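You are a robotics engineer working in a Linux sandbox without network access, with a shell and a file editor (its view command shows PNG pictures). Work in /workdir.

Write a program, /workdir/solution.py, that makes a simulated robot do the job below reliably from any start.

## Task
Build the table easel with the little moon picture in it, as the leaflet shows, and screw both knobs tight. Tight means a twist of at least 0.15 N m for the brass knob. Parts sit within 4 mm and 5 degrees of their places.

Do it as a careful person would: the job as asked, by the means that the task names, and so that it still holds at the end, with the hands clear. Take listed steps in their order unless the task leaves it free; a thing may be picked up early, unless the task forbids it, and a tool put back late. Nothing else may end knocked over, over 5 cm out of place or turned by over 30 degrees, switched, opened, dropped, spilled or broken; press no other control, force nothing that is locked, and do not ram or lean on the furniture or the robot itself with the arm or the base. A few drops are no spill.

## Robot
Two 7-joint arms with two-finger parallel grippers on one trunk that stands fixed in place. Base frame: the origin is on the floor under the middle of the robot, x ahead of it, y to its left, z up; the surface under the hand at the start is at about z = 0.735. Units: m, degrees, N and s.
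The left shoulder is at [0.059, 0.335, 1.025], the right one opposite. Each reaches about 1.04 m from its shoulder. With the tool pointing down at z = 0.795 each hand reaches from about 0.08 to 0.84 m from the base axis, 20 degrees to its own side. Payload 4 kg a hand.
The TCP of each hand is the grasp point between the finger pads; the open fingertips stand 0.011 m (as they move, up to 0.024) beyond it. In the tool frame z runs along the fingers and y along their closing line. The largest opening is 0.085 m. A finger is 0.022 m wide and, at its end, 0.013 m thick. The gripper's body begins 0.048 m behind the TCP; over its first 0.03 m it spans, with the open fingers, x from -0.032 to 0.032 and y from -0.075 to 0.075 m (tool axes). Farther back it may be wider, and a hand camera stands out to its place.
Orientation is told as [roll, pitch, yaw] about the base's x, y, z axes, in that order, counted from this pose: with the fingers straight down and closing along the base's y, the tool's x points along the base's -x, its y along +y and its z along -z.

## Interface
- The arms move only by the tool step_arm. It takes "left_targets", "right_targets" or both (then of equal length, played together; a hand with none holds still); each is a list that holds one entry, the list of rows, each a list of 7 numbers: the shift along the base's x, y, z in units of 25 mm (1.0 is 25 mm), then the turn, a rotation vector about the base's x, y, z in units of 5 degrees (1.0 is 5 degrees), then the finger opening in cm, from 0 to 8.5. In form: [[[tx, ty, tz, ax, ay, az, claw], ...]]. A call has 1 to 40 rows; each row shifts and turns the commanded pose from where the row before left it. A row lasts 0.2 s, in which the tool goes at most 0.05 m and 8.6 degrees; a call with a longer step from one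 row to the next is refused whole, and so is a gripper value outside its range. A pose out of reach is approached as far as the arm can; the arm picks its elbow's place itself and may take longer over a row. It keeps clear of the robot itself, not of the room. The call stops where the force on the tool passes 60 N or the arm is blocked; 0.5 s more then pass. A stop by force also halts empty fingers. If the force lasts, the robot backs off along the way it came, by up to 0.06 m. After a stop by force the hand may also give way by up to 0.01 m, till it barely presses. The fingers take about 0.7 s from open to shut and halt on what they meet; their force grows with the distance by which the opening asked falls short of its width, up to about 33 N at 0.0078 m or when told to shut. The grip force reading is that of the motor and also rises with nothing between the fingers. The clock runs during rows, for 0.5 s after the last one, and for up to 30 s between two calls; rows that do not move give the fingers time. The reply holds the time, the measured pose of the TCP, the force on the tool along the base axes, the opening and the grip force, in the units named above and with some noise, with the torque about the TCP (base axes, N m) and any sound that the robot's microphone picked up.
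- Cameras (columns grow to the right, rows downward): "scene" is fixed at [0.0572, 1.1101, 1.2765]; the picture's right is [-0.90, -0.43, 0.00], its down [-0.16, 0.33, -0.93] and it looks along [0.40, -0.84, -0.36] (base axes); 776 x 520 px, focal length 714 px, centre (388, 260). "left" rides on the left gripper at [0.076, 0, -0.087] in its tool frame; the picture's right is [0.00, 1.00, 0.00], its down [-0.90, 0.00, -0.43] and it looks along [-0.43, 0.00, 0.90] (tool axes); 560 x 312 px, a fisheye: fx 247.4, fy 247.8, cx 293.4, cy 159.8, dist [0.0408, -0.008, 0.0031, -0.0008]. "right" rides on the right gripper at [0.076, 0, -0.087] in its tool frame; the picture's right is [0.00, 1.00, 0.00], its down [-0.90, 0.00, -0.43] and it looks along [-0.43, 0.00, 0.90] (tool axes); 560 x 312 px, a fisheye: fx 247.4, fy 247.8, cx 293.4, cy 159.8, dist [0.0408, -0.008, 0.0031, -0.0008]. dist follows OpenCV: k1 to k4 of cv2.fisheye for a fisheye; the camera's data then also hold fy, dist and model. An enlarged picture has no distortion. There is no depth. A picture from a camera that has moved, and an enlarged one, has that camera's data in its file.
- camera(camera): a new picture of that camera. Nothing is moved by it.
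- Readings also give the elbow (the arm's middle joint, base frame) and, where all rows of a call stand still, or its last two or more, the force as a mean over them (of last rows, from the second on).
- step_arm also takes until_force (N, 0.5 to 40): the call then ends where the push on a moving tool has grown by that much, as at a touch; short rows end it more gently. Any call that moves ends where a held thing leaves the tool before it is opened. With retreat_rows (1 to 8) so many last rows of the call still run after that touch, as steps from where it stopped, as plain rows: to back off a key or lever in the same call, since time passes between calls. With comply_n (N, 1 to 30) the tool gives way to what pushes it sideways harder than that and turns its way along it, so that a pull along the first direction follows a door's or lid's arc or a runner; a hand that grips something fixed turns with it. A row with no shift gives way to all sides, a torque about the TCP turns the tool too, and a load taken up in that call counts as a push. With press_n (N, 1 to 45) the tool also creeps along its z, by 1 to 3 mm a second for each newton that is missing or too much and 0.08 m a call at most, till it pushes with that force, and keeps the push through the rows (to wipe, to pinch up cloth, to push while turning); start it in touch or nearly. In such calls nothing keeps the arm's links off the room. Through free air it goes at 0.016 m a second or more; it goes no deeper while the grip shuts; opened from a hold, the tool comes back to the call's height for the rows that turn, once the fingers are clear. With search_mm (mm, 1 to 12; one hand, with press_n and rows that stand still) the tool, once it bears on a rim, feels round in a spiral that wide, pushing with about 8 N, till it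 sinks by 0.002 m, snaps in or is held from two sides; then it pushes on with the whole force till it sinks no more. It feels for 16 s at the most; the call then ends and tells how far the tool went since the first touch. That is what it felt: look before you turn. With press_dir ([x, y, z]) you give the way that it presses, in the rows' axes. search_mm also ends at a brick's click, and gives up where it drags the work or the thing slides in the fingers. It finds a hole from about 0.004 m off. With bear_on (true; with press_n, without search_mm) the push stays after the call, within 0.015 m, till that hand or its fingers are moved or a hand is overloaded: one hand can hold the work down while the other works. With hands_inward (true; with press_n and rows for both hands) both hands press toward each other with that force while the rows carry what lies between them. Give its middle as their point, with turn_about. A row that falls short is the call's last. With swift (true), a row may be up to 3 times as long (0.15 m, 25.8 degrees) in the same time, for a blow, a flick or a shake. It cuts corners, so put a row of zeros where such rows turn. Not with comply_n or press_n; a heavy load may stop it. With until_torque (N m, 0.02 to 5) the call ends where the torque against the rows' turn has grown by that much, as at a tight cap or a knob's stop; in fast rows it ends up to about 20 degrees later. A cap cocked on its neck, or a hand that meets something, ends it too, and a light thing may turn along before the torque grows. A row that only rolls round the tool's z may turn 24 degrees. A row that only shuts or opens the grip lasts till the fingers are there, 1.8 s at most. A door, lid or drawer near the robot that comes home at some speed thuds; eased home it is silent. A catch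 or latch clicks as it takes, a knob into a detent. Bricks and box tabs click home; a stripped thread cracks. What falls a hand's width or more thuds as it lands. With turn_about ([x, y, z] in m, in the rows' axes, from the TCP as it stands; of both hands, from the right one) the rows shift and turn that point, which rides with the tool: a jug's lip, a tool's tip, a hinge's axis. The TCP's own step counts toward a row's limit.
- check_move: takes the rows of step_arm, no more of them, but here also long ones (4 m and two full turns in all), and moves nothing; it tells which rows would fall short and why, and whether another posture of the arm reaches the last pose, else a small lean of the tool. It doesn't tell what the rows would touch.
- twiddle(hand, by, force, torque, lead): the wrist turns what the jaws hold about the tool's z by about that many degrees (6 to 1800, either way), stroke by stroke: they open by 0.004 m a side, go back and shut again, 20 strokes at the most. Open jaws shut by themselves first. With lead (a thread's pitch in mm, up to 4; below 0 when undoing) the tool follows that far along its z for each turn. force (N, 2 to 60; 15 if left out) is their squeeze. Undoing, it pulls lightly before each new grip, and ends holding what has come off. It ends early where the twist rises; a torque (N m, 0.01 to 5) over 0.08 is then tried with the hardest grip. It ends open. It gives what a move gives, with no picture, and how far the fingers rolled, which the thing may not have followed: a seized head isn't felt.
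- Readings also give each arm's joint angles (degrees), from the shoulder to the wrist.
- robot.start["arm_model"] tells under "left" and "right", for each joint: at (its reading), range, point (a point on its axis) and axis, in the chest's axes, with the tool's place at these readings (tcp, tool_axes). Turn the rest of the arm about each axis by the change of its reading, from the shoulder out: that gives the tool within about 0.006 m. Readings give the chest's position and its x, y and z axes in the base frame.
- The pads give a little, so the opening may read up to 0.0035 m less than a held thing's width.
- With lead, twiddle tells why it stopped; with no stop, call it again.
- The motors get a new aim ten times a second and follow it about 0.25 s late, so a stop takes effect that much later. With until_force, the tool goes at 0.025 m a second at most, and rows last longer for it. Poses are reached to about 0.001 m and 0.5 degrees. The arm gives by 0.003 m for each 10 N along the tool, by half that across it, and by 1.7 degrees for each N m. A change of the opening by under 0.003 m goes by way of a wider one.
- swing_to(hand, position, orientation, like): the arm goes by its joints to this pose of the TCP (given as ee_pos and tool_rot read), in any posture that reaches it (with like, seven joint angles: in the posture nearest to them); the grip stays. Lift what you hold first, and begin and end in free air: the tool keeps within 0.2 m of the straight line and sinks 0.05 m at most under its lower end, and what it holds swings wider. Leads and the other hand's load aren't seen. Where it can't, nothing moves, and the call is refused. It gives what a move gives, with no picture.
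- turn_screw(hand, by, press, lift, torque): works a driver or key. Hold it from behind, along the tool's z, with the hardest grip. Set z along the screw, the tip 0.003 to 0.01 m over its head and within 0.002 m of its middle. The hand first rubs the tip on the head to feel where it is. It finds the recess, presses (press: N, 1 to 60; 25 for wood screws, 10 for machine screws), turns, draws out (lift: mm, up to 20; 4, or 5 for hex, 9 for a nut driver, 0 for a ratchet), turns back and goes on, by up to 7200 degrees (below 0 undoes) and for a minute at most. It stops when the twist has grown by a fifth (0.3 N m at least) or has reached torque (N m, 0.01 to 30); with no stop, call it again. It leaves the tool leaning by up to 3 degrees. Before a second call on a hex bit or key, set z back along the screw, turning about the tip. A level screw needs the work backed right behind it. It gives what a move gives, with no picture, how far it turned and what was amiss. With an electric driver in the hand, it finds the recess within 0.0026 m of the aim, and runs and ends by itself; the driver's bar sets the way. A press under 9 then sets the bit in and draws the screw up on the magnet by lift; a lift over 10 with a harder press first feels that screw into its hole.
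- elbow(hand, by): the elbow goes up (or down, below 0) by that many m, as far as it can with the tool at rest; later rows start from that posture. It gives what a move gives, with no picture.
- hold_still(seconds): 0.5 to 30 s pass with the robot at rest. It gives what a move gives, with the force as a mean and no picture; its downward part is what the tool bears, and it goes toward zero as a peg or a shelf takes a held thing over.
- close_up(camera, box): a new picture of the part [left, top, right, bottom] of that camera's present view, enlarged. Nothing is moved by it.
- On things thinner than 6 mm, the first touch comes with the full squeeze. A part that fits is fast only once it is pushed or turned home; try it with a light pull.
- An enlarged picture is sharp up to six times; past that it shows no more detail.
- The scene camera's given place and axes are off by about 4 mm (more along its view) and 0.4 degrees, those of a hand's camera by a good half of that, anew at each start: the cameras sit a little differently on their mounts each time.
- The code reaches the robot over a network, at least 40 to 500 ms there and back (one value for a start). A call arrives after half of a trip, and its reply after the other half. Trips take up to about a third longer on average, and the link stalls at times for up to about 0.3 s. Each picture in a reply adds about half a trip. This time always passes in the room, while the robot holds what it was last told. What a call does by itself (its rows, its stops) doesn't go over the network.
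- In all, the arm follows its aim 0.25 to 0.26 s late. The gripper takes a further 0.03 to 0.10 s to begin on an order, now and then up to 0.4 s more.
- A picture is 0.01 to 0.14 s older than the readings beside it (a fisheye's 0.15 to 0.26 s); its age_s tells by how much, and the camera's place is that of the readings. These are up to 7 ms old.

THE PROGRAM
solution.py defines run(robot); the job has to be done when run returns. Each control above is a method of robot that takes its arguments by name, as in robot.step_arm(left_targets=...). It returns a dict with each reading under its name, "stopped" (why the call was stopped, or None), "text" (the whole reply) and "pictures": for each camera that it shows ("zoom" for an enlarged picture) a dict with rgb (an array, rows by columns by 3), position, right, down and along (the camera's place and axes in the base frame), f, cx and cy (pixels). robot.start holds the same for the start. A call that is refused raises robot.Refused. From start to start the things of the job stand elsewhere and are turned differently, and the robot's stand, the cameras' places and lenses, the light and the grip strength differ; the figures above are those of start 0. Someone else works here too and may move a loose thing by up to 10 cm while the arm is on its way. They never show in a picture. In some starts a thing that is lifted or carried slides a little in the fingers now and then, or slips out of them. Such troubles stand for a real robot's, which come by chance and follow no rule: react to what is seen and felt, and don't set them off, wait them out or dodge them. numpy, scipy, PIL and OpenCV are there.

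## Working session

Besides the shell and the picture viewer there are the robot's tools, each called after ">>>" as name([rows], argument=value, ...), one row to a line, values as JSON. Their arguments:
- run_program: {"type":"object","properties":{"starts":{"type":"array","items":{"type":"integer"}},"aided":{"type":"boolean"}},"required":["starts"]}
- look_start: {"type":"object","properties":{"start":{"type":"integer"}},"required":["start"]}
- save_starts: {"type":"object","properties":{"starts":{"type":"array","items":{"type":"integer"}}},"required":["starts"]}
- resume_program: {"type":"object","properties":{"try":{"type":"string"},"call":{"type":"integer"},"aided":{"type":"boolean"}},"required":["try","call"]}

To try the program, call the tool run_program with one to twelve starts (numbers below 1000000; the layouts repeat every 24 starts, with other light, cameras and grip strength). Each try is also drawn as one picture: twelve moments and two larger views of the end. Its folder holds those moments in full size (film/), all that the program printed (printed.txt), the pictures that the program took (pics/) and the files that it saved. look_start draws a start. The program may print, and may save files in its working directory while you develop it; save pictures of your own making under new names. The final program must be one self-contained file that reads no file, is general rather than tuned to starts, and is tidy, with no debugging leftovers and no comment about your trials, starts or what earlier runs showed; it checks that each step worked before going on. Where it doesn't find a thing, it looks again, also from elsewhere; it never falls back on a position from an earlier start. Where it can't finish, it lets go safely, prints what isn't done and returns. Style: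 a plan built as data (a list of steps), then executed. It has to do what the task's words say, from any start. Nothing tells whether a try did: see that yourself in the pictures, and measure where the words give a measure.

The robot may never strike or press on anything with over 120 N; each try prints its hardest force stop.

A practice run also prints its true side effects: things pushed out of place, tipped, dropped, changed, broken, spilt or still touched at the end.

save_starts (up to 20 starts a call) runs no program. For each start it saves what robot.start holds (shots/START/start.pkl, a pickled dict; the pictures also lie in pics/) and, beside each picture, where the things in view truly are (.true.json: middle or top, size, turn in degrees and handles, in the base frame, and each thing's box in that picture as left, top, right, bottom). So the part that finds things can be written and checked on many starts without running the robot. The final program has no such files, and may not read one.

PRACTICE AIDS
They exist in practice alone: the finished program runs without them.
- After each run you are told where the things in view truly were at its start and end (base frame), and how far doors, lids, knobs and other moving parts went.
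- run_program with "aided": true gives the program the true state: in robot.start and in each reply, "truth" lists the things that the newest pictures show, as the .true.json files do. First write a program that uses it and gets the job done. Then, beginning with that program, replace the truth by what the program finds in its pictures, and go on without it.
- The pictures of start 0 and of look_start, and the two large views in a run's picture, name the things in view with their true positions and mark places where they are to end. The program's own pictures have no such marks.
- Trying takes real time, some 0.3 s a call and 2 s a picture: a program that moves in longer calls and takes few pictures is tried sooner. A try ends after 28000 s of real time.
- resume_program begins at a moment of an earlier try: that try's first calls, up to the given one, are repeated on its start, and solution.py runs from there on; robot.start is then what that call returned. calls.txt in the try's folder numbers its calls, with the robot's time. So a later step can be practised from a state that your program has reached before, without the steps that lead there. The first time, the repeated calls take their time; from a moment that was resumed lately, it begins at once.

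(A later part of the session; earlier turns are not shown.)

```bash
cd /workdir && cat dev/tail.py dev/kin.py dev/kall.sh dev/rl.py dev/show.py dev/tr.sh dev/lib.py dev/lay.py; python3 dev/lay.py
```

```text
# ================= development wrapper =================
import pickle, sys, time, traceback, io, glob, os
_RESUME = None  # (run folder, checkpoint name)
_run = run
class _P(pickle.Pickler):
    def persistent_id(s, o):
        if isinstance(o, Shape): return ('shape', o.name)
        if isinstance(o, _Log): return ('robot',)
        if isinstance(o, np.ndarray) and o.shape == (4, 4):
            for i, f in enumerate(FITTINGS):
                for j, p in enumerate(f.places):
                    if p is o: return ('place', i, j)
        if isinstance(o, (Part, Arm, Workplace, Boxes, View)): return None
    def reducer_override(s, o):
        return NotImplemented
class _U(pickle.Unpickler):
    def find_class(s, m, n):
        return globals()[n] if n in ('Part', 'Arm', 'Workplace', 'Boxes', 'View', 'Grip', 'Move') else super().find_class(m, n)
    def persistent_load(s, p):
        if p[0] == 'shape': return next(v for v in globals().values() if isinstance(v, Shape) and v.name == p[1])
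        if p[0] == 'robot': return _state['robot']
        return FITTINGS[p[1]].places[p[2]]
_state = {}
def _note(*a):
    with open('trace.txt', 'a') as f: print(*a, file=f)
def _fmt(pose):
    return '(%.1f %.1f %.1f | %.1f %.1f %.1f)' % (*(pose[:3, 3] * 1e3), *Rotation.from_matrix(pose[:3, :3]).as_euler('xyz', degrees=True))
class _Log:
    def __init__(s, robot, start=None, n=0):
        s.r, s.start, s.Refused, s.n, s.clock, s.truth = robot, start or robot.start, robot.Refused, n, 0, None
    def __getattr__(s, name):
        def call(**k):
            s.n += 1
            who = '/'.join(f.name for f in traceback.extract_stack()[-7:-1] if f.name not in ('order', 'call', '<lambda>', 'run', '_run', 'wrapped'))
            try: r = getattr(s.r, name)(**k)
            except s.Refused as e:
                _note(s.n, name, 'REFUSED', e, who); raise
            s.clock = r.get('clock', s.clock)
            opts = {a: (np.round(v, 3).tolist() if not isinstance(v, str) else v) for a, v in k.items() if 'targets' not in a}
            line = ''
            for h in ('left', 'right'):
                if (h + '_targets' in k or k.get('hand') == h) and h + '_ee_pos' in r:
                    line += ' %s n%d p%s r%s F%s T%s w%.1f' % (h[0].upper(), len(k.get(h + '_targets', [[]])[0]), np.round(np.array(r[h + '_ee_pos']) * 1e3, 1).tolist(), r[h + '_tool_rot'], r[h + '_ft_force'], r[h + '_wrist_torque'], r[h + '_gripper_width'] * 1e3)
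            extra = [l for l in r['text'].split('\n') if not l.startswith(("left_", "right_", "clock", "chest", "truth", "stopped")) and 'joints allow' not in l and 'as far as the arm can: row 1' not in l and l.strip()] if name not in ('close_up', 'camera') else ''
            _note(s.n, 't%.1f' % s.clock, name, opts or '', line, 'STOP[%s]' % r['stopped'].replace('the force on the tool changed by as much as was asked', 'touch').replace('; the commanded pose now lies on the row\'s line, as far along as the tool got', '').replace('stopped in ', '').replace('; the commanded pose is now the measured one', '') if r.get('stopped') else '', str(extra)[:400] if extra else '', '<%s>' % who)
            if name in ('close_up', 'camera') and r.get('truth'):
                s.truth = r['truth']
                with open('truth.pkl', 'ab') as f: pickle.dump((s.n, r['truth']), f)
            return r
        return call
_refit = Workplace.refit
def wrapped(self, part, views, *a, **k):
    before = part.pose
    ok = _refit(self, part, views, *a, **k)
    sh = [round(float(support(part.shape, part.pose, [v], self.screens(part))[1]), 2) for v in views[-4:]]
    _note('   refit', part.shape.name, ok, _fmt(part.pose), 'moved', _fmt(inverse(before) @ part.pose), sh)
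    with open('fits.pkl', 'ab') as f:
        pickle.dump(dict(n=self.robot.n, name=part.shape.name, ok=ok, before=before, pose=part.pose, views=[(v.n, v.mount.copy(), v.blockers.poses, v.blockers.halves) for v in views],
                         parts=[(p.shape.name, p.pose) for p in self.parts], k=self.parts.index(part) if part in self.parts else -1), f)
    return ok
Workplace.refit = wrapped
_picture = Workplace.picture
def _pic(self, arm, *a, **k):
    v = _picture(self, arm, *a, **k); v.n = self.robot.n
    with open('views.pkl', 'ab') as f:
        pickle.dump(dict(n=v.n, arm=arm.name, given=v.given, focal=v.focal, centre=v.centre, jpg=cv2.imencode('.png', _state['rgb'])[1], blockers=(v.blockers.poses, v.blockers.halves), mount=arm.mount.copy(),
                         parts=[(p.shape.name, p.pose) for p in self.parts]), f)
    return v
Workplace.picture = _pic
_vinit = View.__init__
def _vi(self, picture, *a):
    _state['rgb'] = picture['rgb']; _vinit(self, picture, *a)
View.__init__ = _vi
def _checkpointed(k, step):
    def action(work, *a):
        _note('==', k, step.words, 'call', work.robot.n, 'cpu%.0f' % time.process_time())
        try:
            state = dict(work.__dict__); state.pop('views', None)
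            sys.modules.setdefault(Part.__module__, type(sys)('m')).__dict__.update({c.__name__: c for c in (Part, Arm, Workplace, Boxes, View, Grip, Move)})
            with open('cp%d.pkl' % work.robot.n, 'wb') as f: _P(f).dump((k, state, work.robot.start))
        except Exception as e: _note('no checkpoint', repr(e))
        try: return step.action(work, *a)
        except Trouble as e:
            _note('!! TROUBLE', e, '/'.join(f.name for f in traceback.extract_tb(e.__traceback__)[1:])); raise
        finally:
            for p in work.parts: _note('     ', p.shape.name, _fmt(p.pose), 'placed' if p.place is not None else '', 'lost' if p.lost else '')
    return step._replace(action=action)
def run(robot):
    global PLAN, Workplace
    np.set_printoptions(suppress=True, linewidth=200, precision=3)
    steps = [_checkpointed(k, s) for k, s in enumerate(PLAN)]
    log = _state['robot'] = _Log(robot)
    first = 0
    if _RESUME:
        with open('%s/cp%d.pkl' % _RESUME, 'rb') as f: first, state, log.start = _U(f).load()
        log.n = _RESUME[1]
        def init(self, robot): self.__dict__.update(state); self.views = []
        Workplace.__init__ = init
    PLAN[:] = steps[first:_LAST]
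    try: _run(log)
    except Exception:
        print(sys.exc_info()[1], '/'.join('%s:%d' % (f.name, f.lineno) for f in traceback.extract_tb(sys.exc_info()[2])[3:]))
    _note('END t', log.clock, 'calls', log.n, 'cpu', time.process_time())
_LAST = None
import lib
from lib import *
from ds import *
import traceback
G=lib.__dict__
def layout(s):
    T={}
    for f in glob.glob(f'/workdir/shots/{s}/pics/*.true.json'):
        for t in json.load(open(f))['things']: T[(t['name'],tuple(t['centre']))]=t
    if s in STARTS:
        for t in load(s)[1]:
            if not any(k[0]==t['name'] and np.linalg.norm(np.subtract(k[1],t['centre']))<.01 for k in T): T[(t['name'],tuple(t['centre']))]=t
    return list(T.values())
NM={'easel base':(BASE,(0,.016,0)),'little moon picture':(PICTURE,(0,0,0)),'easel ledge':(LEDGE,(0,-.0075,0)),'easel top bar':(BAR,(0,-.0075,0)),'easel mast':(MAST,(0,0,.09)),'brass knob':(KNOB,(0,0,0))}
class Fake:
    class Refused(Exception): pass
    def __init__(s,start):
        s.start=start; s.arms={n:Arm(n,start) for n in('left','right')}; s.clock=0; s.swings=s.elbows=0; s.want=0.014
    def reply(s):
        r={'stopped':None,'text':''}
        for n,a in s.arms.items():
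            r.update({n+'_ee_pos':a.pose[:3,3],n+'_tool_rot':Rotation.from_matrix((a.pose@DOWN)[:3,:3]).as_euler('xyz',degrees=True),n+'_joint angles':a.joints,n+'_gripper_width':a.width,n+'_ft_force':np.zeros(3),n+'_wrist_torque':np.zeros(3)})
        return r
    def step_arm(s,left_targets=None,right_targets=None,**o):
        for n,t in(('left',left_targets),('right',right_targets)):
            if not t: continue
            a=s.arms[n]; assert len(t[0])<=40
            for r in t[0]:
                assert np.linalg.norm(r[:3])<=2 and np.linalg.norm(r[3:6])*5<=8.6,r
                g=frame(a.pose[:3,3]+np.array(r[:3])*.025,rodrigues(np.radians(r[3:6])*5)@a.pose[:3,:3])
                a.joints=a.step(a.joints,g)
                if (a.joints<a.limits[:,0]-2).any() or (a.joints>a.limits[:,1]+2).any() or a.slack(g)<-.003: print('   !! falls short',n,a.joints.round(),round(a.slack(g),3))
                a.pose=g; a.width=max(r[6]/100,s.want if r[6]==0 else 0); s.clock+=.2
        s.clock+=.8; return s.reply()
    def swing_to(s,hand,position,orientation,like):
        a=s.arms[hand]; a.joints=np.array(like); a.pose=frame(position,Rotation.from_euler('xyz',orientation,degrees=True).as_matrix())@DOWN; s.swings+=1; s.clock+=3; return s.reply()
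    def elbow(s,hand,by):
        a=s.arms[hand]; a.joints=a.lifted(a.joints); s.clock+=2; s.elbows+=1; return s.reply()
    def twiddle(s,**k): s.clock+=10; return s.reply()
class DV:
    def __init__(s,arm): s.pose=arm.pose@HAND_CAMERA
    def shows(s,p,b): return np.ones(len(p))
def setup(work,T,jig=None):
    leaf=[t for t in T if t['name']=='leaflet'][0]; work.edge=0.3065+round((leaf['centre'][0]-.32-.3065)/.05)*.05
    work.leaflet=LEAFLET.boxes.at(on_table(leaf['centre'][0]-.095,leaf['centre'][1],leaf['yaw']))
    work.room=TABLE.boxes.at(on_table(work.edge,0,0))+work.leaflet.grown(.004)
    for t in T:
        c=t['centre']
        if t['name'] in NM:
            sh,off=NM[t['name']]; work.parts.append(Part(sh,on_table(c[0],c[1],t['yaw']+(90 if sh is MAST else 0))@sh.rest@shift(*-np.array(off))))
        elif 'foot_top_z' in t and t['name'] not in('leaflet','picture holder'):
            work.room+=Boxes([on_table(c[0],c[1],t['yaw'])],[(t['size'][0]/2+.012,t['size'][1]/2+.012,t['foot_top_z'][1]-TABLE_Z+.02)])
    if jig: jig(work)
    find_holder(work,[])
    for arm in work.arms:
        work.go(arm,viewpoint(np.array([0.55,0.22*arm.side,TABLE_Z]),0.45,0,0,90*arm.side)); work.go(arm,viewpoint(np.array([0.5,0.25*arm.side,TABLE_Z]),0.45,0,0,180))
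    for arm in work.arms:
        arm.park=G['park_pose'](work,arm) if 'park_pose' in G else viewpoint(np.array([work.edge+0.15,0.28*arm.side,TABLE_Z]),0.45,-45*arm.side,12,180); work.park(arm)
Workplace.picture=lambda self,arm,subjects=():DV(arm)
Workplace.refit=lambda self,*a,**k:True
G['support']=lambda *a,**k:(1,1)
_pick=pick_up
def pick(work,part,move,rise):
    work.robot.want=move.grip.width
    p=part.pose@move.grip.pose; q=move.target@move.grip.pose
    work.note.append('%s:%s%d/%d'%(part.shape.name.split()[-1][:3],move.arm.name[0].upper(),np.degrees(np.arccos(-p[2,2].clip(-1,1))),np.degrees(np.arccos(-q[2,2].clip(-1,1))))+('' if len(move.way)>1 else '*(%d,%d,%d)'%(*(move.target-part.pose)[:2,3]*1e3,angle_between(move.target,part.pose))))
    return _pick(work,part,move,rise)
G['pick_up']=pick
def sim(s,jig=None):
    r=Fake(pickle.load(open(f'/workdir/shots/{s}/start.pkl','rb'))); work=Workplace(r); work.note=[]; t0=time.time(); res='ok'
    try:
        setup(work,layout(s),jig)
        for st in PLAN[2:]: st.action(work,*st.arguments)
    except Trouble as e: res='FAIL %s <%s>'%(e,'/'.join(f.name for f in traceback.extract_tb(e.__traceback__)[1:]))
    print(s,res,' '.join(work.note),'sw%d el%d t%d cpu%d'%(r.swings,r.elbows,r.clock,time.time()-t0),flush=True); return work
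if __name__=='__main__':
    for s in map(int,sys.argv[1:]): sim(s)
#!/bin/bash
export OMP_NUM_THREADS=1 OPENBLAS_NUM_THREADS=1
cd /workdir/dev; echo "${@:2}" | tr ' ' '\n' | xargs -P2 -I{} timeout 150 python3 $1 {} 2>&1 | cut -c1-330
"""load real-run logs"""
from lib import *
import lib,io
class U(pickle.Unpickler):
    def find_class(s,m,n): return lib.__dict__[n] if n in('Part','Arm','Workplace','Boxes','View','Grip','Move') else super().find_class(m,n)
    def persistent_load(s,p):
        if p[0]=='shape': return next(v for v in lib.__dict__.values() if isinstance(v,Shape) and v.name==p[1])
        if p[0]=='robot': return None
        return FITTINGS[p[1]].places[p[2]]
def rundir(r): return glob.glob(f'/workdir/runs/{r}')[0] if '_' in r else None
def checkpoint(r,n):
    k,state,start=U(open(f'/workdir/runs/{r}/cp{n}.pkl','rb')).load(); w=Workplace.__new__(Workplace); w.__dict__.update(state); w.start=start; return w
def records(r,name):
    out=[]
    with open(f'/workdir/runs/{r}/{name}.pkl','rb') as f:
        try:
            while True: out.append(pickle.load(f))
        except EOFError: return out
SH={v.name:v for v in lib.__dict__.values() if isinstance(v,Shape)}
def mkview(d,mount=None):
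    g=d['given']; v=View(dict(rgb=cv2.imdecode(d['jpg'],1),position=g[:3,3],right=g[:3,0],down=g[:3,1],along=g[:3,2],f=d['focal'],cx=d['centre'][0]+.5,cy=d['centre'][1]+.5),d['mount'] if mount is None else mount,Boxes(*d['blockers'])); v.n=d['n']; v.arm=d['arm']; v.parts=d['parts']; return v
def views(r): return {d['n']:d for d in records(r,'views')}
def fmt(pose): return '(%.1f %.1f %.1f | %.1f %.1f %.1f)' % (*(pose[:3, 3] * 1e3), *Rotation.from_matrix(pose[:3, :3]).as_euler('xyz', degrees=True))
from rl import *
# show.py run n1 n2 ... : views with believed parts overlaid (parts as after the last fit that used the view)
r=sys.argv[1]; D=views(r); F=records(r,'fits'); ims=[]
for n in map(int,sys.argv[2:]):
    v=mkview(D[n]); parts=v.parts
    for f in F:
        if n in [x[0] for x in f['views']]: parts=f['parts']
    inner=lambda k:Boxes.join(SH[a].inner.at(p) for j,(a,p) in enumerate(parts) if j!=k)
    sc=min(640/v.image.shape[1],480/v.image.shape[0]); im=cv2.resize(np.ascontiguousarray((255*(v.image/255.)**.75).astype(np.uint8)[...,::-1]),None,fx=sc,fy=sc); txt=''
    for k,(a,p) in enumerate(parts):
        wd=max(1.2,.6*v.pixels_per_mm(apply(p,SH[a].middle)))
        pts,al,m,w=match(SH[a],p,v,inner(k),2*wd)
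        for u,mm,ww in zip((v.project(pts)+.5)*sc-.5,m,w): cv2.circle(im,(int(u[0]*16),int(u[1]*16)),20,(255,0,0) if ww>.5 and abs(mm)<wd else (0,0,255),-1,cv2.LINE_AA,4)
        if len(pts)>5: txt+=' %s %.2f'%(a[:4],support(SH[a],p,[v],inner(k))[1])
    print(n,v.arm,v.image.shape,'px/mm %.1f'%v.pixels_per_mm(parts[0][1][:3,3]),txt); o=np.zeros((480,640,3),np.uint8); o[:im.shape[0],:im.shape[1]]=im; ims.append(o)
sheet(ims,2)
#!/bin/bash
# tr.sh run from to : compact trace
awk -v a=$2 -v b=$3 '/^[0-9]/{n=$1} n>=a&&n<=b' /workdir/runs/$1/trace.txt | grep -v close_up | sed -E "s/\[\"(left|right) joints allow[^\"]*\"(\]|, )//; s/step_arm +//; s/travel\/drive/tr/; s/\/drive>/>/; s/<.*\/([a-z_]+\/[a-z_]+)>/<\1>/; s/, / /g; s/'//g" | cut -c1-${4:-200}
import glob,sys,time,pickle
sys.path.insert(0,'/workdir/dev')
exec(compile(''.join(open(f).read() for f in sorted(glob.glob('/workdir/src/*.py'))),'/tmp/all.py','exec'))
open('/tmp/all.py','w').write(''.join(open(f).read() for f in sorted(glob.glob('/workdir/src/*.py'))))
np.set_printoptions(suppress=True,linewidth=200,precision=3)
def overlay(view,items,sc=1.0,blockers=Boxes()):
    im=np.ascontiguousarray((255*(view.image/255.)**.75).astype(np.uint8)[...,::-1]); im=cv2.resize(im,None,fx=sc,fy=sc)
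    for shape,pose in items:
        if pose is None: continue
        p,al,m,w=match(shape,pose,view,blockers,2.4)
        for u,mm,ww in zip((view.project(p)+.5)*sc-.5,m,w):
            cv2.circle(im,(int(u[0]*16),int(u[1]*16)),18,(255,0,0) if ww>.5 and abs(mm)<1.2 else (0,0,255),-1,cv2.LINE_AA,4)
    return im
def sheet(ims,cols,out='/tmp/m.png'):
    ims=list(ims)
    while len(ims)%cols: ims.append(ims[0]*0)
    cv2.imwrite(out,np.vstack([np.hstack(ims[i:i+cols]) for i in range(0,len(ims),cols)]))
from kin import *
for s in range(20):
    T=layout(s); leaf=[t for t in T if t['name']=='leaflet'][0]; e=0.3065+round((leaf['centre'][0]-.32-.3065)/.05)*.05
    o='%2d e%.3f leaf y%.2f '%(s,e,leaf['centre'][1])
    for n in NM:
        for t in T:
            if t['name']==n: o+='%s(%d,%d%s) '%(n.split()[-1][:2],(t['centre'][0]-e)*1e3,t['centre'][1]*1e3,'' if 'knob' in n else ',%d'%t['yaw'])
    cl=[t for t in T if t['name'] not in NM and 'foot_top_z' in t and t['name'] not in('leaflet','picture holder')]
    print(o,'clut y>%.2f'%min([t['centre'][1] for t in cl if t['centre'][1]>0]+[9]))
 0 e0.457 leaf y-0.10 ba(97,65,-17) pi(367,211,-93) le(104,-76,-7) ba(75,-216,-92) ma(152,200,-87) ma(219,263,-100) kn(48,297) kn(111,418)  clut y>0.51
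 1 e0.306 leaf y-0.20 ba(96,-25,71) pi(350,184,-102) le(117,-192,-19) ba(102,-340,-32) ma(136,101,-92) ma(164,151,-92) kn(204,314) kn(63,206)  clut y>0.41
 2 e0.556 leaf y-0.15 ba(101,24,150) pi(356,173,-96) le(104,-121,-3) ba(123,-270,157) ma(199,150,-87) ma(189,195,-84) kn(88,351) kn(59,277)  clut y>0.46
 3 e0.406 leaf y-0.20 ba(111,-25,90) pi(326,178,-84) le(111,-234,-9) ba(98,-319,170) ma(109,101,-96) ma(149,149,-85) kn(80,280) kn(170,207)  clut y>0.41
 4 e0.457 leaf y-0.25 ba(125,-68,-1) pi(301,88,-102) le(102,-188,-6) ba(116,-422,37) ma(134,37,-82) ma(123,89,-93) kn(186,191) kn(287,228)  clut y>0.36
 5 e0.506 leaf y-0.01 ba(118,119,-94) pi(321,333,-65) le(75,-67,-90) ba(147,-141,-99) ma(155,245,-85) ma(134,301,-96) kn(7,167) kn(61,358)  clut y>0.56
 6 e0.556 leaf y-0.10 ba(110,30,-91) pi(312,269,-64) le(111,-107,-179) ba(91,-215,131) ma(109,168,-78) ma(137,252,-72) kn(170,384) kn(258,157)  clut y>0.51
 7 e0.457 leaf y-0.15 ba(91,5,-92) pi(288,211,-92) le(109,-140,8) ba(130,-325,135) ma(135,149,-86) ma(106,186,-91) kn(45,321) kn(300,360)  clut y>0.46
 8 e0.406 leaf y-0.18 ba(106,-47,-108) pi(320,222,-118) le(92,-354,-14) ba(109,-249,-171) ma(137,106,-91) ma(158,184,-103) kn(56,310) kn(265,106)  clut y>0.41
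 9 e0.556 leaf y-0.14 ba(111,2,110) pi(290,262,-103) le(119,-138,4) ba(114,-240,11) ma(165,130,-89) ma(108,184,-105) kn(135,303) kn(189,260)  clut y>0.46
10 e0.457 leaf y-0.16 ba(117,15,-101) pi(278,243,-96) le(122,-128,4) ba(104,-260,6) ma(135,149,-89) ma(133,195,-90) kn(166,246) kn(77,240)  clut y>0.46
11 e0.457 leaf y-0.15 ba(92,-4,88) pi(291,280,-69) le(121,-129,-4) ba(60,-276,-86) ma(116,150,-87) ma(146,188,-92) kn(190,237) kn(211,96)  clut y>0.46
12 e0.457 leaf y-0.15 ba(125,13,-87) pi(269,301,-72) le(112,-151,0) ba(119,-263,-172) ma(110,131,-83) ma(167,177,-91) kn(17,-9) kn(279,101)  clut y>0.46
13 e0.457 leaf y-0.19 ba(108,-99,-93) pi(301,172,-101) le(51,-295,-98) ba(152,-374,-79) ma(123,56,-91) ma(133,95,-90) kn(154,134) kn(185,188)  clut y>0.36
14 e0.506 leaf y-0.10 ba(111,87,89) pi(256,324,-96) le(112,-53,3) ba(110,-242,170) ma(181,213,-89) ma(112,253,-93) kn(246,144) kn(179,356)  clut y>9.00
15 e0.457 leaf y-0.16 ba(122,29,-90) pi(282,196,-89) le(101,-132,173) ba(114,-327,-110) ma(133,147,-92) ma(104,193,-92) kn(353,146) kn(119,241)  clut y>0.46
16 e0.457 leaf y-0.15 ba(99,-1,-174) pi(311,163,-98) le(108,-173,1) ba(100,-287,85) ma(120,105,-95) ma(104,194,-87) kn(124,241) kn(270,366)  clut y>0.46
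17 e0.356 leaf y-0.20 ba(101,-47,-166) pi(348,119,-100) le(108,-188,-3) ba(100,-348,0) ma(132,71,-86) ma(181,143,-92) kn(100,217) kn(163,241)  clut y>0.41
18 e0.457 leaf y-0.12 ba(109,39,4) pi(307,286,-108) le(122,-100,-11) ba(128,-241,124) ma(170,165,-100) ma(135,259,-83) kn(156,321) kn(170,388)  clut y>0.51
19 e0.506 leaf y-0.20 ba(105,-65,-79) pi(227,268,-117) le(123,-192,0) ba(115,-318,-42) ma(120,78,-71) ma(107,140,-91) kn(124,248) kn(126,192)  clut y>0.41
```

View /workdir/start0/pics/000_scene.png

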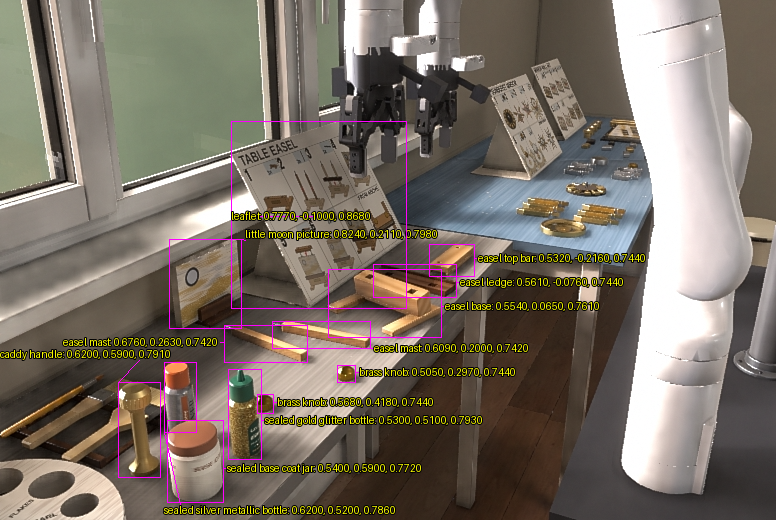

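```bash
cd /workdir && ls runs; ls runs/016_start11 | head -40; ls pics | head; dev/tr.sh 016_start11 150 215 220 | tail -70
```

```text
002_start0
003_start0
004_start0
005_start0
006_start0
007_start0
008_start7
008_start8
009_start1
009_start11
009_start12
009_start13
009_start15
009_start17
009_start19
009_start2
009_start3
009_start4
009_start5
009_start6
010_start19
010_start4
011_start1
012_start1
013_start11
013_start7
014_start7
015_start7
016_start11
016_start7
calls.txt
cp0.pkl
cp114.pkl
cp12.pkl
cp144.pkl
cp179.pkl
cp46.pkl
cp78.pkl
film
film.png
fits.pkl
pics
printed.txt
solution.py
trace.txt
truth.pkl
views.pkl
151 t305.5 L n3 p[740.9 295.7 916.7] r[0.3 15.0 111.8] F[0.4 -0.4 0.1] T[-0.01 0.0 0.01] w85.3   <go/tr>
   refit picture True (747.3 280.7 743.1 | -0.2 0.0 -68.6) moved (-0.9 -0.0 -0.0 | 0.1 -0.0 -0.2) [0.98]
153 t307.0 L n1 p[740.8 295.6 916.8] r[0.3 15.0 111.8] F[-1.1 -0.3 -0.5] T[0.0 -0.01 -0.02] w33.3   <pick_up/set_claw>
154 t308.2 L n3 p[743.6 290.2 890.5] r[0.3 15.0 111.8] F[-0.1 0.3 0.3] T[0.01 0.0 0.01] w33.3   <pick_up/settle>
155 t310.2 {until_force: 6}  L n7 p[748.3 281.7 857.6] r[0.3 15.0 111.8] F[0.0 -1.0 -0.9] T[0.04 0.0 -0.03] w33.3   <pick_up/feel>
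156 t311.4 L n1 p[748.3 281.8 857.8] r[0.4 15.1 111.5] F[-0.9 -0.1 1.1] T[-0.06 0.05 0.0] w10.5   <pick_up/set_claw>
157 t312.9 L n4 p[748.7 282.3 902.3] r[0.3 15.0 111.5] F[0.4 0.5 -0.9] T[0.05 0.0 0.0] w10.5   <mount/pick_up>
158 t318.1 L n22 p[609.3 66.3 1076.5] r[2.0 11.5 -129.2] F[0.0 -1.2 -0.9] T[-0.02 -0.01 0.03] w10.5   <go/tr>
159 t319.3 elbow {hand: left by: 0.4}  L n0 p[609.2 66.6 1076.4] r[2.0 11.5 -129.3] F[0.7 0.0 -0.3] T[-0.02 -0.03 0.01] w10.5   <go/travel>
160 t320.7 L n4 p[590.9 25.0 1075.9] r[6.3 14.1 -104.8] F[-0.6 0.1 -0.8] T[0.01 0.07 0.01] w10.5   <go/tr>
161 t322.2 elbow {hand: left by: 0.4}  L n0 p[590.9 25.1 1075.9] r[6.2 14.1 -104.9] F[0.2 0.1 -1.8] T[0.01 0.0 0.01] w10.5   <go/travel>
162 t323.2 L n2 p[586.0 9.6 1076.4] r[8.2 14.5 -96.4] F[-1.1 -0.4 -0.1] T[0.01 -0.01 -0.02] w10.5   <go/tr>
163 t324.5 elbow {hand: left by: 0.4}  L n0 p[586.0 9.5 1076.6] r[8.1 14.5 -96.5] F[-0.1 0.2 -0.1] T[0.01 0.02 -0.01] w10.5   <go/travel>
164 t326.5 L n7 p[578.7 -5.6 957.2] r[10.2 14.8 -87.9] F[-1.2 0.7 0.4] T[-0.02 0.01 0.01] w10.5   <go/tr>
165 t327.9 L n4 p[558.2 -6.4 931.9] r[10.2 14.9 -87.9] F[0.3 0.1 -1.3] T[-0.03 0.02 0.01] w9.9   <insert/settle>
166 t328.9 L n2 p[558.8 -5.5 932.9] r[10.2 14.9 -87.9] F[-0.1 -0.4 -0.7] T[0.02 -0.01 0.02] w9.9   <insert/settle>
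167 t332.1 R n9 p[603.9 -198.3 956.0] r[-57.5 -21.1 -174.4] F[0.5 0.2 -0.5] T[0.03 -0.02 0.0] w84.9   <aim/tr>
170 t336.8 R n14 p[459.2 -164.2 983.4] r[0.3 -53.6 59.6] F[-0.6 -0.7 -0.4] T[-0.01 -0.02 0.03] w84.9   <aim/tr>
   refit base True (565.3 -5.2 734.9 | -0.0 -0.0 89.1) moved (0.5 0.1 -0.0 | -0.0 -0.0 -0.1) [0.5 0.63 0.72]
   refit mast True (570.4 -55.7 749.7 | 10.5 -0.8 -90.8) moved (-0.0 -0.0 0.2 | -0.0 0.0 -0.3) [0.31 0.0 0.75]
   refit mast True (572.0 45.8 749.8 | 10.7 0.5 -90.9) moved (-0.1 0.2 1.2 | 0.9 0.3 -0.2) [0.0 0.75 0.82]
   refit picture True (576.9 -5.8 819.9 | -9.5 -0.2 89.4) moved (0.3 1.6 0.6 | 0.5 -0.3 0.2) [0.78 0.11 0.38]
172 t338.7 L n2 p[558.3 -5.0 931.6] r[10.7 14.4 -88.6] F[1.0 0.3 0.0] T[0.01 0.01 -0.03] w9.9   <insert/settle>
173 t339.9 {until_force: 4}  L n3 p[556.1 -4.5 919.5] r[10.7 14.4 -88.6] F[0.7 0.4 -0.2] T[0.0 -0.01 -0.03] w9.9   <insert/feel>
174 t341.9 {until_force: 3}  L n7 p[557.5 -5.1 912.6] r[10.7 14.4 -88.6] F[0.4 0.7 0.2] T[0.0 -0.03 0.04] w9.9   <push_home/feel>
175 t344.1 {press_n: 10 press_dir: [0.174 -0.002 -0.985]}  L n8 p[558.2 -6.2 911.8] r[10.8 14.8 -88.5] F[-1.8 -0.6 8.6] T[0.28 0.11 0.09] w10.5   <insert/push_home>
176 t345.8 L n1 p[557.9 -6.0 911.9] r[10.8 14.8 -88.5] F[0.6 -0.5 0.2] T[0.03 0.03 0.03] w33.3   <release/set_claw>
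177 t347.6 L n6 p[547.7 -19.9 962.2] r[11.1 14.5 -88.3] F[1.1 -0.8 -0.5] T[-0.02 -0.02 0.02] w33.3   <insert/release>
   refit picture True (578.6 -4.7 798.2 | -11.1 -0.1 89.1) moved (0.8 -0.5 -0.7 | -1.1 -0.1 -0.0) [0.89]
179 t352.2 R n18 p[495.9 -331.1 1068.8] r[-9.0 19.8 177.7] F[0.2 0.2 0.4] T[-0.02 -0.05 -0.02] w84.9   <go/tr>
      base (565.3 -5.2 734.9 | -0.0 -0.0 89.1)  
      picture (578.6 -4.7 798.2 | -11.1 -0.1 89.1) placed 
      picture holder (747.2 279.3 735.0 | 0.0 -0.0 -68.0)  
      ledge (566.9 -4.6 784.3 | -8.1 0.2 88.8) placed 
      top bar (524.5 -276.3 735.0 | -0.0 0.0 -86.6)  
      mast (570.4 -55.7 749.7 | 10.5 -0.8 -90.8) placed 
      mast (572.0 45.8 749.8 | 10.7 0.5 -90.9) placed 
      knob (667.9 95.6 735.0 | -0.0 0.0 119.9)  
      knob (647.0 235.9 735.0 | -0.0 -0.0 2.6)  
== 7 put the top bar on the studs call 179 cpu56
180 t355.8 L n13 p[497.7 330.5 1068.7] r[8.8 19.8 -177.8] F[-0.7 0.1 -0.9] T[-0.01 0.0 0.02] w33.3   <go/tr>
181 t357.0 L n1 p[498.5 330.0 1068.7] r[8.8 19.8 -177.9] F[1.1 -0.5 0.8] T[-0.01 0.03 0.02] w85.2   <park/set_claw>
184 t361.8 R n13 p[521.3 -249.2 910.7] r[2.0 1.8 90.4] F[0.2 0.5 -0.2] T[-0.01 0.01 -0.03] w84.9   <aim/tr>
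   refit top bar True (524.4 -276.2 735.0 | -0.0 -0.0 -86.2) moved (-0.1 -0.0 -0.0 | -0.0 -0.0 0.4) [0.95]
186 t363.4 R n4 p[516.8 -277.7 818.5] r[0.1 0.1 93.9] F[-0.1 -0.5 -1.0] T[0.02 -0.01 0.03] w84.9   <go/tr>
   refit top bar True (524.8 -275.9 735.0 | -0.0 -0.0 -86.3) moved (-0.3 0.4 -0.0 | -0.0 -0.0 -0.1) [0.99]
188 t364.7 R n1 p[516.9 -277.7 818.8] r[0.1 0.1 93.9] F[0.3 0.5 -0.1] T[-0.01 0.0 0.02] w61.1   <pick_up/set_claw>
189 t365.9 R n3 p[517.8 -277.2 793.4] r[0.1 0.1 93.8] F[1.3 0.3 0.3] T[-0.03 0.0 0.0] w61.1   <pick_up/settle>
190 t367.9 {until_force: 6}  R n7 p[517.2 -276.6 758.3] r[0.2 0.1 93.8] F[0.5 -0.3 -0.5] T[0.01 0.01 0.01] w61.1   <pick_up/feel>
191 t369.6 R n1 p[517.4 -276.0 758.6] r[-0.1 -0.3 93.8] F[-0.1 0.4 -0.7] T[0.01 -0.05 0.02] w42.8   <pick_up/set_claw>
192 t371.1 R n4 p[517.3 -276.4 798.2] r[-0.1 -0.2 93.8] F[0.5 0.2 -1.4] T[0.01 0.02 -0.03] w42.8   <mount/pick_up>
193 t378.1 R n31 p[536.7 -2.8 983.6] r[9.8 0.2 -90.9] F[-0.5 -0.3 0.2] T[-0.02 -0.01 -0.01] w42.8   <go/tr>
194 t379.3 R n3 p[540.6 -2.7 961.1] r[9.8 0.2 -90.9] F[-0.5 0.6 0.0] T[-0.03 0.02 -0.02] w42.8   <insert/settle>
195 t380.3 R n2 p[541.1 -3.4 961.3] r[10.2 -0.1 -90.9] F[0.2 -0.1 -1.1] T[0.02 -0.01 -0.02] w42.8   <insert/settle>
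196 t381.3 R n2 p[540.6 -4.1 961.3] r[10.2 -0.1 -90.9] F[-0.5 0.0 0.4] T[-0.03 -0.04 0.03] w42.8   <insert/settle>
197 t384.3 L n8 p[457.1 194.5 936.3] r[66.4 13.6 -163.8] F[-0.3 0.1 0.4] T[0.01 0.01 -0.01] w85.2   <aim/tr>
200 t386.3 L n2 p[457.2 194.5 936.3] r[66.4 13.6 -163.8] F[0.6 -0.6 -0.7] T[0.03 -0.01 0.01] w85.2   <aim/tr>
201 t388.6 elbow {hand: left by: 0.4}  L n0 p[457.2 194.4 936.2] r[66.4 13.6 -163.8] F[-0.4 -0.6 0.5] T[-0.02 -0.04 0.02] w85.2   <aim/travel>
   refit base False (565.3 -5.2 734.9 | -0.0 -0.0 89.1) moved (0.0 0.0 0.0 | 0.0 0.0 0.0) [0.71 0.73 0.7]
!! TROUBLE the base is no longer where it was mount/insert/measure
      base (565.3 -5.2 734.9 | -0.0 -0.0 89.1)  lost
      picture (578.6 -4.7 798.2 | -11.1 -0.1 89.1) placed 
      picture holder (747.2 279.3 735.0 | 0.0 -0.0 -68.0)  
      ledge (566.9 -4.6 784.3 | -8.1 0.2 88.8) placed 
      top bar (537.4 -3.7 936.6 | -10.2 0.1 89.1)  
      mast (570.4 -55.7 749.7 | 10.5 -0.8 -90.8) placed 
      mast (572.0 45.8 749.8 | 10.7 0.5 -90.9) placed 
      knob (667.9 95.6 735.0 | -0.0 0.0 119.9)  
      knob (647.0 235.9 735.0 | -0.0 -0.0 2.6)  
END t 388.6 calls 202 cpu 59.661419895
```

```bash
cd /workdir && python3 - <<'E'
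import re
p='src/20_shapes.py'; s=open(p).read()
s=s.replace('''    def outline(self, eye):
''','''    def carrying(self, riders):
        """This shape with others fixed to it, each given with its pose in this one's frame."""
        whole = copy.copy(self)
        for shape, pose in riders:
            edges = shape.edges.copy()
            edges[:, :4] = edges[:, :4] @ pose[:3, :3].T
            edges[:, 0] += pose[:3, 3]
            whole.edges = np.concatenate([whole.edges, edges])
            whole.boxes, whole.inner = whole.boxes + shape.boxes.at(pose), whole.inner + shape.inner.at(pose)
        return whole

    def outline(self, eye):
''')
open(p,'w').write(s)
p='src/10_geometry.py'; s=open(p).read()
s=s.replace("import itertools\n","import copy\nimport itertools\n")
open(p,'w').write(s)
E
cat > dev/t5.py <<'E'
from rl import *
r=sys.argv[1]; D=views(r); F=records(r,'fits')
for f in F:
    if f['name']!='base': continue
    vs=[mkview(D[x[0]],x[1]) for x in f['views']]
    b=f['before']; P=f['parts']
    rid=[(SH[a],inverse(f['pose'])@p) for a,p in P[1:] if np.linalg.norm((p[:3,3]-b[:3,3])[:2])<.07 and p[2,3]<0.8 and p[2,3]>.745]
    oth=Boxes.join(SH[a].inner.at(p) for a,p in P[1:] if not(np.linalg.norm((p[:3,3]-b[:3,3])[:2])<.07 and p[2,3]<0.8 and p[2,3]>.745))
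    E=BASE.carrying(rid)
    print(f['n'],[a.name for a,_ in rid],fmt(b))
    for W in (COARSE,COARSE[1:],COARSE[2:],FINE):
      for sp in ((2,2,.05,.02,.02,1.5),):
        q=fit(E,b,vs,oth,spread=sp,windows=W); print('   ',W,fmt(q),np.round(support(E,q,vs,oth),2),[round(support(E,q,[v],oth)[1],2) for v in vs])
E
cd dev; export OMP_NUM_THREADS=1; python3 t5.py 016_start11; python3 t5.py 016_start7;  python3 show.py 016_start11 198 199 202 170
```

```text
69 ['mast'] (565.4 -4.8 735.0 | -0.0 -0.0 88.3)
    (12, 8, 5, 3, 2, 1) (565.2 -5.5 735.0 | 0.0 -0.0 88.4) [109.07   0.68] [np.float64(0.66), np.float64(0.5), np.float64(0.76)]
    (8, 5, 3, 2, 1) (565.2 -5.5 735.0 | 0.0 -0.0 88.4) [109.73   0.68] [np.float64(0.67), np.float64(0.51), np.float64(0.76)]
    (5, 3, 2, 1) (565.2 -5.5 735.0 | 0.0 -0.0 88.4) [109.08   0.68] [np.float64(0.66), np.float64(0.5), np.float64(0.76)]
    (3, 2, 1.2, 0.8) (565.2 -5.5 735.0 | 0.0 -0.0 88.4) [109.02   0.68] [np.float64(0.67), np.float64(0.49), np.float64(0.76)]
104 ['mast', 'mast'] (565.1 -5.3 735.0 | -0.0 -0.0 88.3)
    (12, 8, 5, 3, 2, 1) (566.1 -5.6 735.0 | 0.0 -0.0 88.3) [128.57   0.66] [np.float64(0.64), np.float64(0.62), np.float64(0.7)]
    (8, 5, 3, 2, 1) (566.1 -5.6 735.0 | 0.0 -0.0 88.3) [128.89   0.66] [np.float64(0.64), np.float64(0.61), np.float64(0.69)]
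    (5, 3, 2, 1) (565.8 -5.5 735.0 | -0.0 -0.0 88.5) [132.01   0.67] [np.float64(0.68), np.float64(0.45), np.float64(0.73)]
    (3, 2, 1.2, 0.8) (565.8 -5.5 735.0 | -0.0 -0.0 88.6) [133.28   0.67] [np.float64(0.68), np.float64(0.46), np.float64(0.73)]
135 ['mast', 'mast'] (565.9 -5.5 735.0 | -0.0 -0.0 88.7)
    (12, 8, 5, 3, 2, 1) (565.3 -5.9 735.0 | -0.0 -0.0 89.3) [95.17  0.64] [np.float64(0.64), np.float64(0.79), np.float64(0.62)]
    (8, 5, 3, 2, 1) (565.3 -5.9 735.0 | -0.0 -0.0 89.3) [96.23  0.64] [np.float64(0.64), np.float64(0.79), np.float64(0.62)]
    (5, 3, 2, 1) (565.3 -5.9 735.0 | -0.0 -0.0 89.3) [96.68  0.64] [np.float64(0.64), np.float64(0.79), np.float64(0.62)]
    (3, 2, 1.2, 0.8) (565.3 -5.9 735.0 | -0.0 -0.0 89.3) [95.75  0.64] [np.float64(0.64), np.float64(0.79), np.float64(0.62)]
171 ['ledge', 'mast', 'mast'] (565.4 -5.8 735.0 | -0.0 -0.0 89.2)
    (12, 8, 5, 3, 2, 1) (564.3 -5.3 735.0 | -0.0 -0.0 89.8) [78.28  0.58] [np.float64(0.56), np.float64(0.57), np.float64(0.6)]
    (8, 5, 3, 2, 1) (564.3 -5.3 735.0 | -0.0 -0.0 89.8) [77.35  0.58] [np.float64(0.56), np.float64(0.56), np.float64(0.6)]
    (5, 3, 2, 1) (564.5 -5.3 735.0 | -0.0 -0.0 89.6) [76.4   0.58] [np.float64(0.58), np.float64(0.53), np.float64(0.6)]
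    (3, 2, 1.2, 0.8) (564.4 -5.3 735.0 | -0.0 -0.0 89.6) [78.21  0.58] [np.float64(0.58), np.float64(0.53), np.float64(0.6)]
202 ['picture', 'ledge', 'mast', 'mast'] (565.3 -5.2 734.9 | -0.0 -0.0 89.1)
    (12, 8, 5, 3, 2, 1) (565.4 -6.5 734.9 | -0.0 -0.0 89.0) [112.79   0.65] [np.float64(0.67), np.float64(0.4), np.float64(0.67)]
    (8, 5, 3, 2, 1) (565.4 -6.5 734.9 | -0.0 -0.0 89.0) [113.49   0.65] [np.float64(0.68), np.float64(0.4), np.float64(0.67)]
    (5, 3, 2, 1) (565.4 -6.5 734.9 | -0.0 -0.0 89.0) [114.26   0.65] [np.float64(0.68), np.float64(0.4), np.float64(0.67)]
    (3, 2, 1.2, 0.8) (565.4 -6.6 734.9 | -0.0 -0.0 89.0) [113.03   0.65] [np.float64(0.67), np.float64(0.4), np.float64(0.67)]
49 [] (531.6 5.3 735.1 | -0.0 0.0 -92.2)
    (12, 8, 5, 3, 2, 1) (531.8 4.7 735.1 | -0.0 0.0 -92.2) [57.47  0.85] [np.float64(0.85)]
    (8, 5, 3, 2, 1) (531.8 4.7 735.1 | -0.0 0.0 -92.2) [57.44  0.85] [np.float64(0.85)]
    (5, 3, 2, 1) (531.8 4.7 735.1 | -0.0 0.0 -92.2) [57.72  0.85] [np.float64(0.85)]
    (3, 2, 1.2, 0.8) (531.8 4.7 735.1 | -0.0 0.0 -92.2) [57.22  0.85] [np.float64(0.85)]
51 [] (531.8 4.7 735.1 | -0.0 0.0 -92.2)
    (12, 8, 5, 3, 2, 1) (531.8 4.7 735.1 | -0.0 -0.0 -92.2) [53.15  0.93] [np.float64(0.93)]
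    (8, 5, 3, 2, 1) (531.8 4.7 735.1 | -0.0 -0.0 -92.2) [53.15  0.93] [np.float64(0.93)]
    (5, 3, 2, 1) (531.8 4.7 735.1 | -0.0 -0.0 -92.2) [53.12  0.93] [np.float64(0.93)]
    (3, 2, 1.2, 0.8) (531.8 4.7 735.1 | -0.0 -0.0 -92.2) [53.12  0.93] [np.float64(0.93)]
89 ['mast'] (561.4 -0.1 735.1 | -0.1 -0.1 90.2)
    (12, 8, 5, 3, 2, 1) (560.9 -2.0 735.1 | -0.1 -0.1 90.2) [87.57  0.64] [np.float64(0.68), np.float64(0.55), np.float64(0.62)]
    (8, 5, 3, 2, 1) (560.9 -2.0 735.1 | -0.1 -0.1 90.2) [89.03  0.65] [np.float64(0.69), np.float64(0.54), np.float64(0.63)]
    (5, 3, 2, 1) (560.9 -2.0 735.1 | -0.1 -0.1 90.2) [88.79  0.65] [np.float64(0.69), np.float64(0.55), np.float64(0.62)]
    (3, 2, 1.2, 0.8) (560.9 -2.0 735.1 | -0.1 -0.1 90.2) [90.24  0.65] [np.float64(0.68), np.float64(0.5), np.float64(0.65)]
119 ['mast', 'mast'] (560.8 -1.9 735.1 | -0.1 -0.1 90.1)
    (12, 8, 5, 3, 2, 1) (560.8 -2.5 735.0 | -0.1 -0.1 90.6) [100.28   0.62] [np.float64(0.61), np.float64(0.37), np.float64(0.68)]
    (8, 5, 3, 2, 1) (560.8 -2.5 735.0 | -0.1 -0.1 90.6) [101.02   0.62] [np.float64(0.61), np.float64(0.37), np.float64(0.69)]
    (5, 3, 2, 1) (560.8 -2.5 735.0 | -0.1 -0.1 90.6) [99.71  0.62] [np.float64(0.61), np.float64(0.38), np.float64(0.68)]
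    (3, 2, 1.2, 0.8) (560.9 -2.2 735.0 | -0.1 -0.1 90.4) [98.18  0.62] [np.float64(0.55), np.float64(0.41), np.float64(0.73)]
198 left (560, 560, 3) px/mm 1.5  base 0.71 pict 0.67 ledg 0.23 top  0.48 mast 0.74 mast 0.67 knob 0.61
199 right (560, 560, 3) px/mm 1.3  base 0.73 ledg 0.18 top  0.70 knob 0.89
202 left (560, 560, 3) px/mm 1.5  base 0.70 pict 0.63 ledg 0.20 top  0.45 mast 0.75 mast 0.66 knob 0.63Traceback (most recent call last):
  File "/workdir/dev/show.py", line 5, in <module>
    v=mkview(D[n]); parts=v.parts
             ~^^^
KeyError: 170
```

```bash
cd /workdir/dev; export OMP_NUM_THREADS=1; python3 show.py 016_start11 198 199 171 168
```

```text
198 left (560, 560, 3) px/mm 1.5  base 0.71 pict 0.67 ledg 0.23 top  0.48 mast 0.74 mast 0.67 knob 0.61
199 right (560, 560, 3) px/mm 1.3  base 0.73 ledg 0.18 top  0.70 knob 0.89
171 right (560, 560, 3) px/mm 1.8  base 0.72 pict 0.38 ledg 0.37 mast 0.75 mast 0.82 knob 0.59
168 right (560, 560, 3) px/mm 1.7  base 0.50 pict 0.78 ledg 0.49 mast 0.28 knob 0.37 knob 0.50
```

View /tmp/m.png

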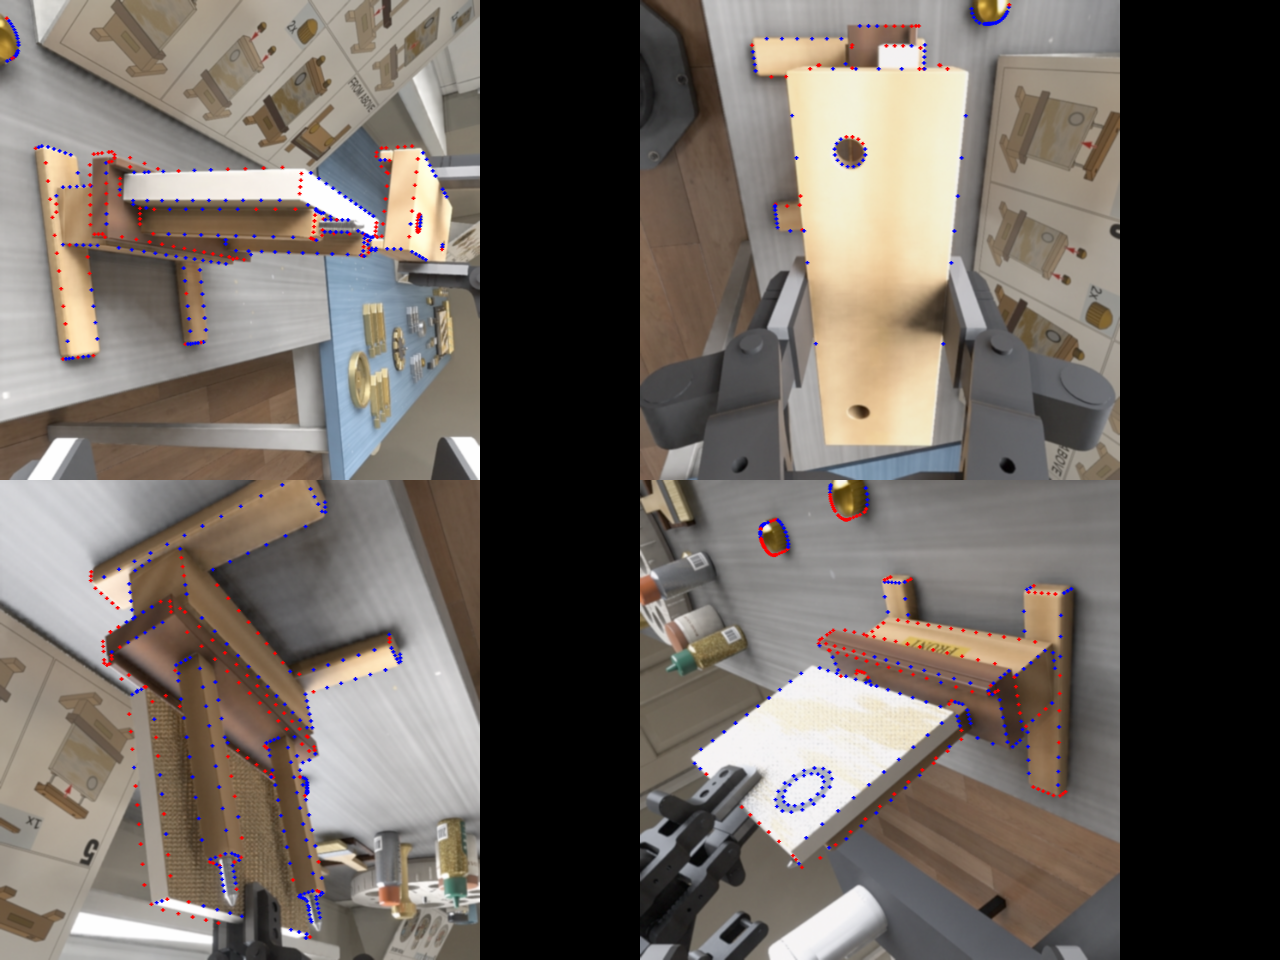

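```bash
cd /workdir && python3 - <<'E'
p='src/25_vision.py'; s=open(p).read()
s=s.replace("    hits, coloured = [], []\n","    hits, coloured = [], [0.5]\n").replace("2 * np.mean(coloured or [0.5]))","2 * np.mean(coloured))")
open(p,'w').write(s)
p='src/40_workplace.py'; s=open(p).read()
s=s.replace('''    def screens(self, part):
        """What may hide a part from a camera."""
        return Boxes.join(other.shape.inner.at(other.pose) for other in self.parts
                          if other is not part and not other.lost) + self.leaflet
''','''    def mounted(self, part):
        return [other for other in self.parts if other.carrier is part and other.place is not None]

    def whole(self, part):
        """The shape of a part with all that is mounted on it."""
        return part.shape.carrying((other.shape, other.local) for other in self.mounted(part))

    def screens(self, part):
        """What may hide a part from a camera."""
        return Boxes.join(other.shape.inner.at(other.pose) for other in self.parts
                          if other not in (part, *self.mounted(part)) and not other.lost) + self.leaflet
''')
s=s.replace("        pose = best_fit(part.shape, guesses, views, self.screens(part), spread=spread, pivot=pivot, windows=windows)",
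"        pose = best_fit(self.whole(part), guesses, views, self.screens(part),\n                        spread=spread, pivot=pivot, windows=windows)")
s=s.replace("arm.width < width - 4 * MM","arm.width < width - 3.5 * MM")
open(p,'w').write(s)
p='src/50_handling.py'; s=open(p).read()
s=s.replace("not -4.5 * MM < arm.width - grip.width","not -0.4 * grip.width < arm.width - grip.width")
open(p,'w').write(s)
p='src/60_steps.py'; s=open(p).read()
s=s.replace('''        print(f'the {part.shape.name} is not plain to see in its place')
''','''        print(f'the {part.shape.name} is not plain to see in its place')
    part.pose = base.pose @ in_base
''')
s=s.replace('''    for _ in range(3):
        work.order(arm, 'twiddle', hand=arm.name, by=1800, force=20, torque=0.2, lead=1.0)
''','''    for _ in range(3):
        print(work.order(arm, 'twiddle', hand=arm.name, by=1800, force=20, torque=0.2, lead=1.0)['text'][-600:])
''')
open(p,'w').write(s)
p='dev/tail.py'; s=open(p).read()
s=s.replace("support(part.shape, part.pose, [v], self.screens(part))","support(self.whole(part), part.pose, [v], self.screens(part))")
s=s.replace("        def init(self, robot): self.__dict__.update(state); self.views = []\n","        def init(self, robot): self.__dict__.update(state); self.views = []; _FIX(self)\n")
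s+="_FIX = lambda work: None\n"
open(p,'w').write(s)
E
./build.sh dev "_RESUME=('/workdir/runs/016_start11',179)" "_LAST=9" "def _FIX(w): w.one(LEDGE).local = SEAT"; sed -n 175,182p runs/016_start11/calls.txt | cut -c1-200
```

```text
175 344.1 s step_arm
176 345.8 s step_arm
177 347.6 s step_arm
178 347.7 s close_up
179 352.2 s step_arm
180 355.8 s step_arm
181 357.0 s step_arm
182 357.1 s close_up
```

>>> resume_program(try="016_start11", call=179, aided=true)

```text
start 11: the program ran to its end; ended at 432 s after 53 calls; force stops 0; side effects: easel knob0 is still touched; picture: runs/017_start11/film.png
truly, at the start (base frame, m): easel base middle [0.549, -0.004, 0.761], turned 88.0 degrees; easel mast middle [0.573, 0.15, 0.742], turned -87.0 degrees; easel mast middle [0.603, 0.188, 0.742], turned -92.0 degrees; easel ledge middle [0.578, -0.129, 0.744], turned -4.0 degrees; easel top bar middle [0.517, -0.276, 0.744], turned -86.0 degrees; little moon picture middle [0.748, 0.28, 0.798], turned -69.0 degrees; brass knob middle [0.647, 0.237, 0.744], turned 35.0 degrees; brass knob middle [0.668, 0.096, 0.744], turned -11.0 degrees; leaflet middle [0.777, -0.15, 0.868], turned -90.0 degrees; sealed gold glitter bottle middle [0.53, 0.46, 0.793], turned -90.0 degrees
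truly, at the end (base frame, m): easel base middle [0.55, -0.003, 0.761], turned 89.0 degrees; easel mast middle [0.554, -0.053, 0.839], turned 179.0 degrees; easel mast middle [0.556, 0.047, 0.839], turned 179.0 degrees; easel ledge middle [0.571, -0.003, 0.795], turned 89.0 degrees; easel top bar middle [0.549, -0.003, 0.909], turned 90.0 degrees; little moon picture middle [0.568, -0.003, 0.853], turned 89.0 degrees; brass knob middle [0.535, -0.051, 0.948], turned 32.0 degrees; brass knob middle [0.668, 0.096, 0.744], turned -11.0 degrees; leaflet middle [0.777, -0.15, 0.868], turned -90.0 degrees
put the top bar on the studs
screw the first knob tight
the base is no longer where it was mount:1536/insert:1474/measure:1430
```

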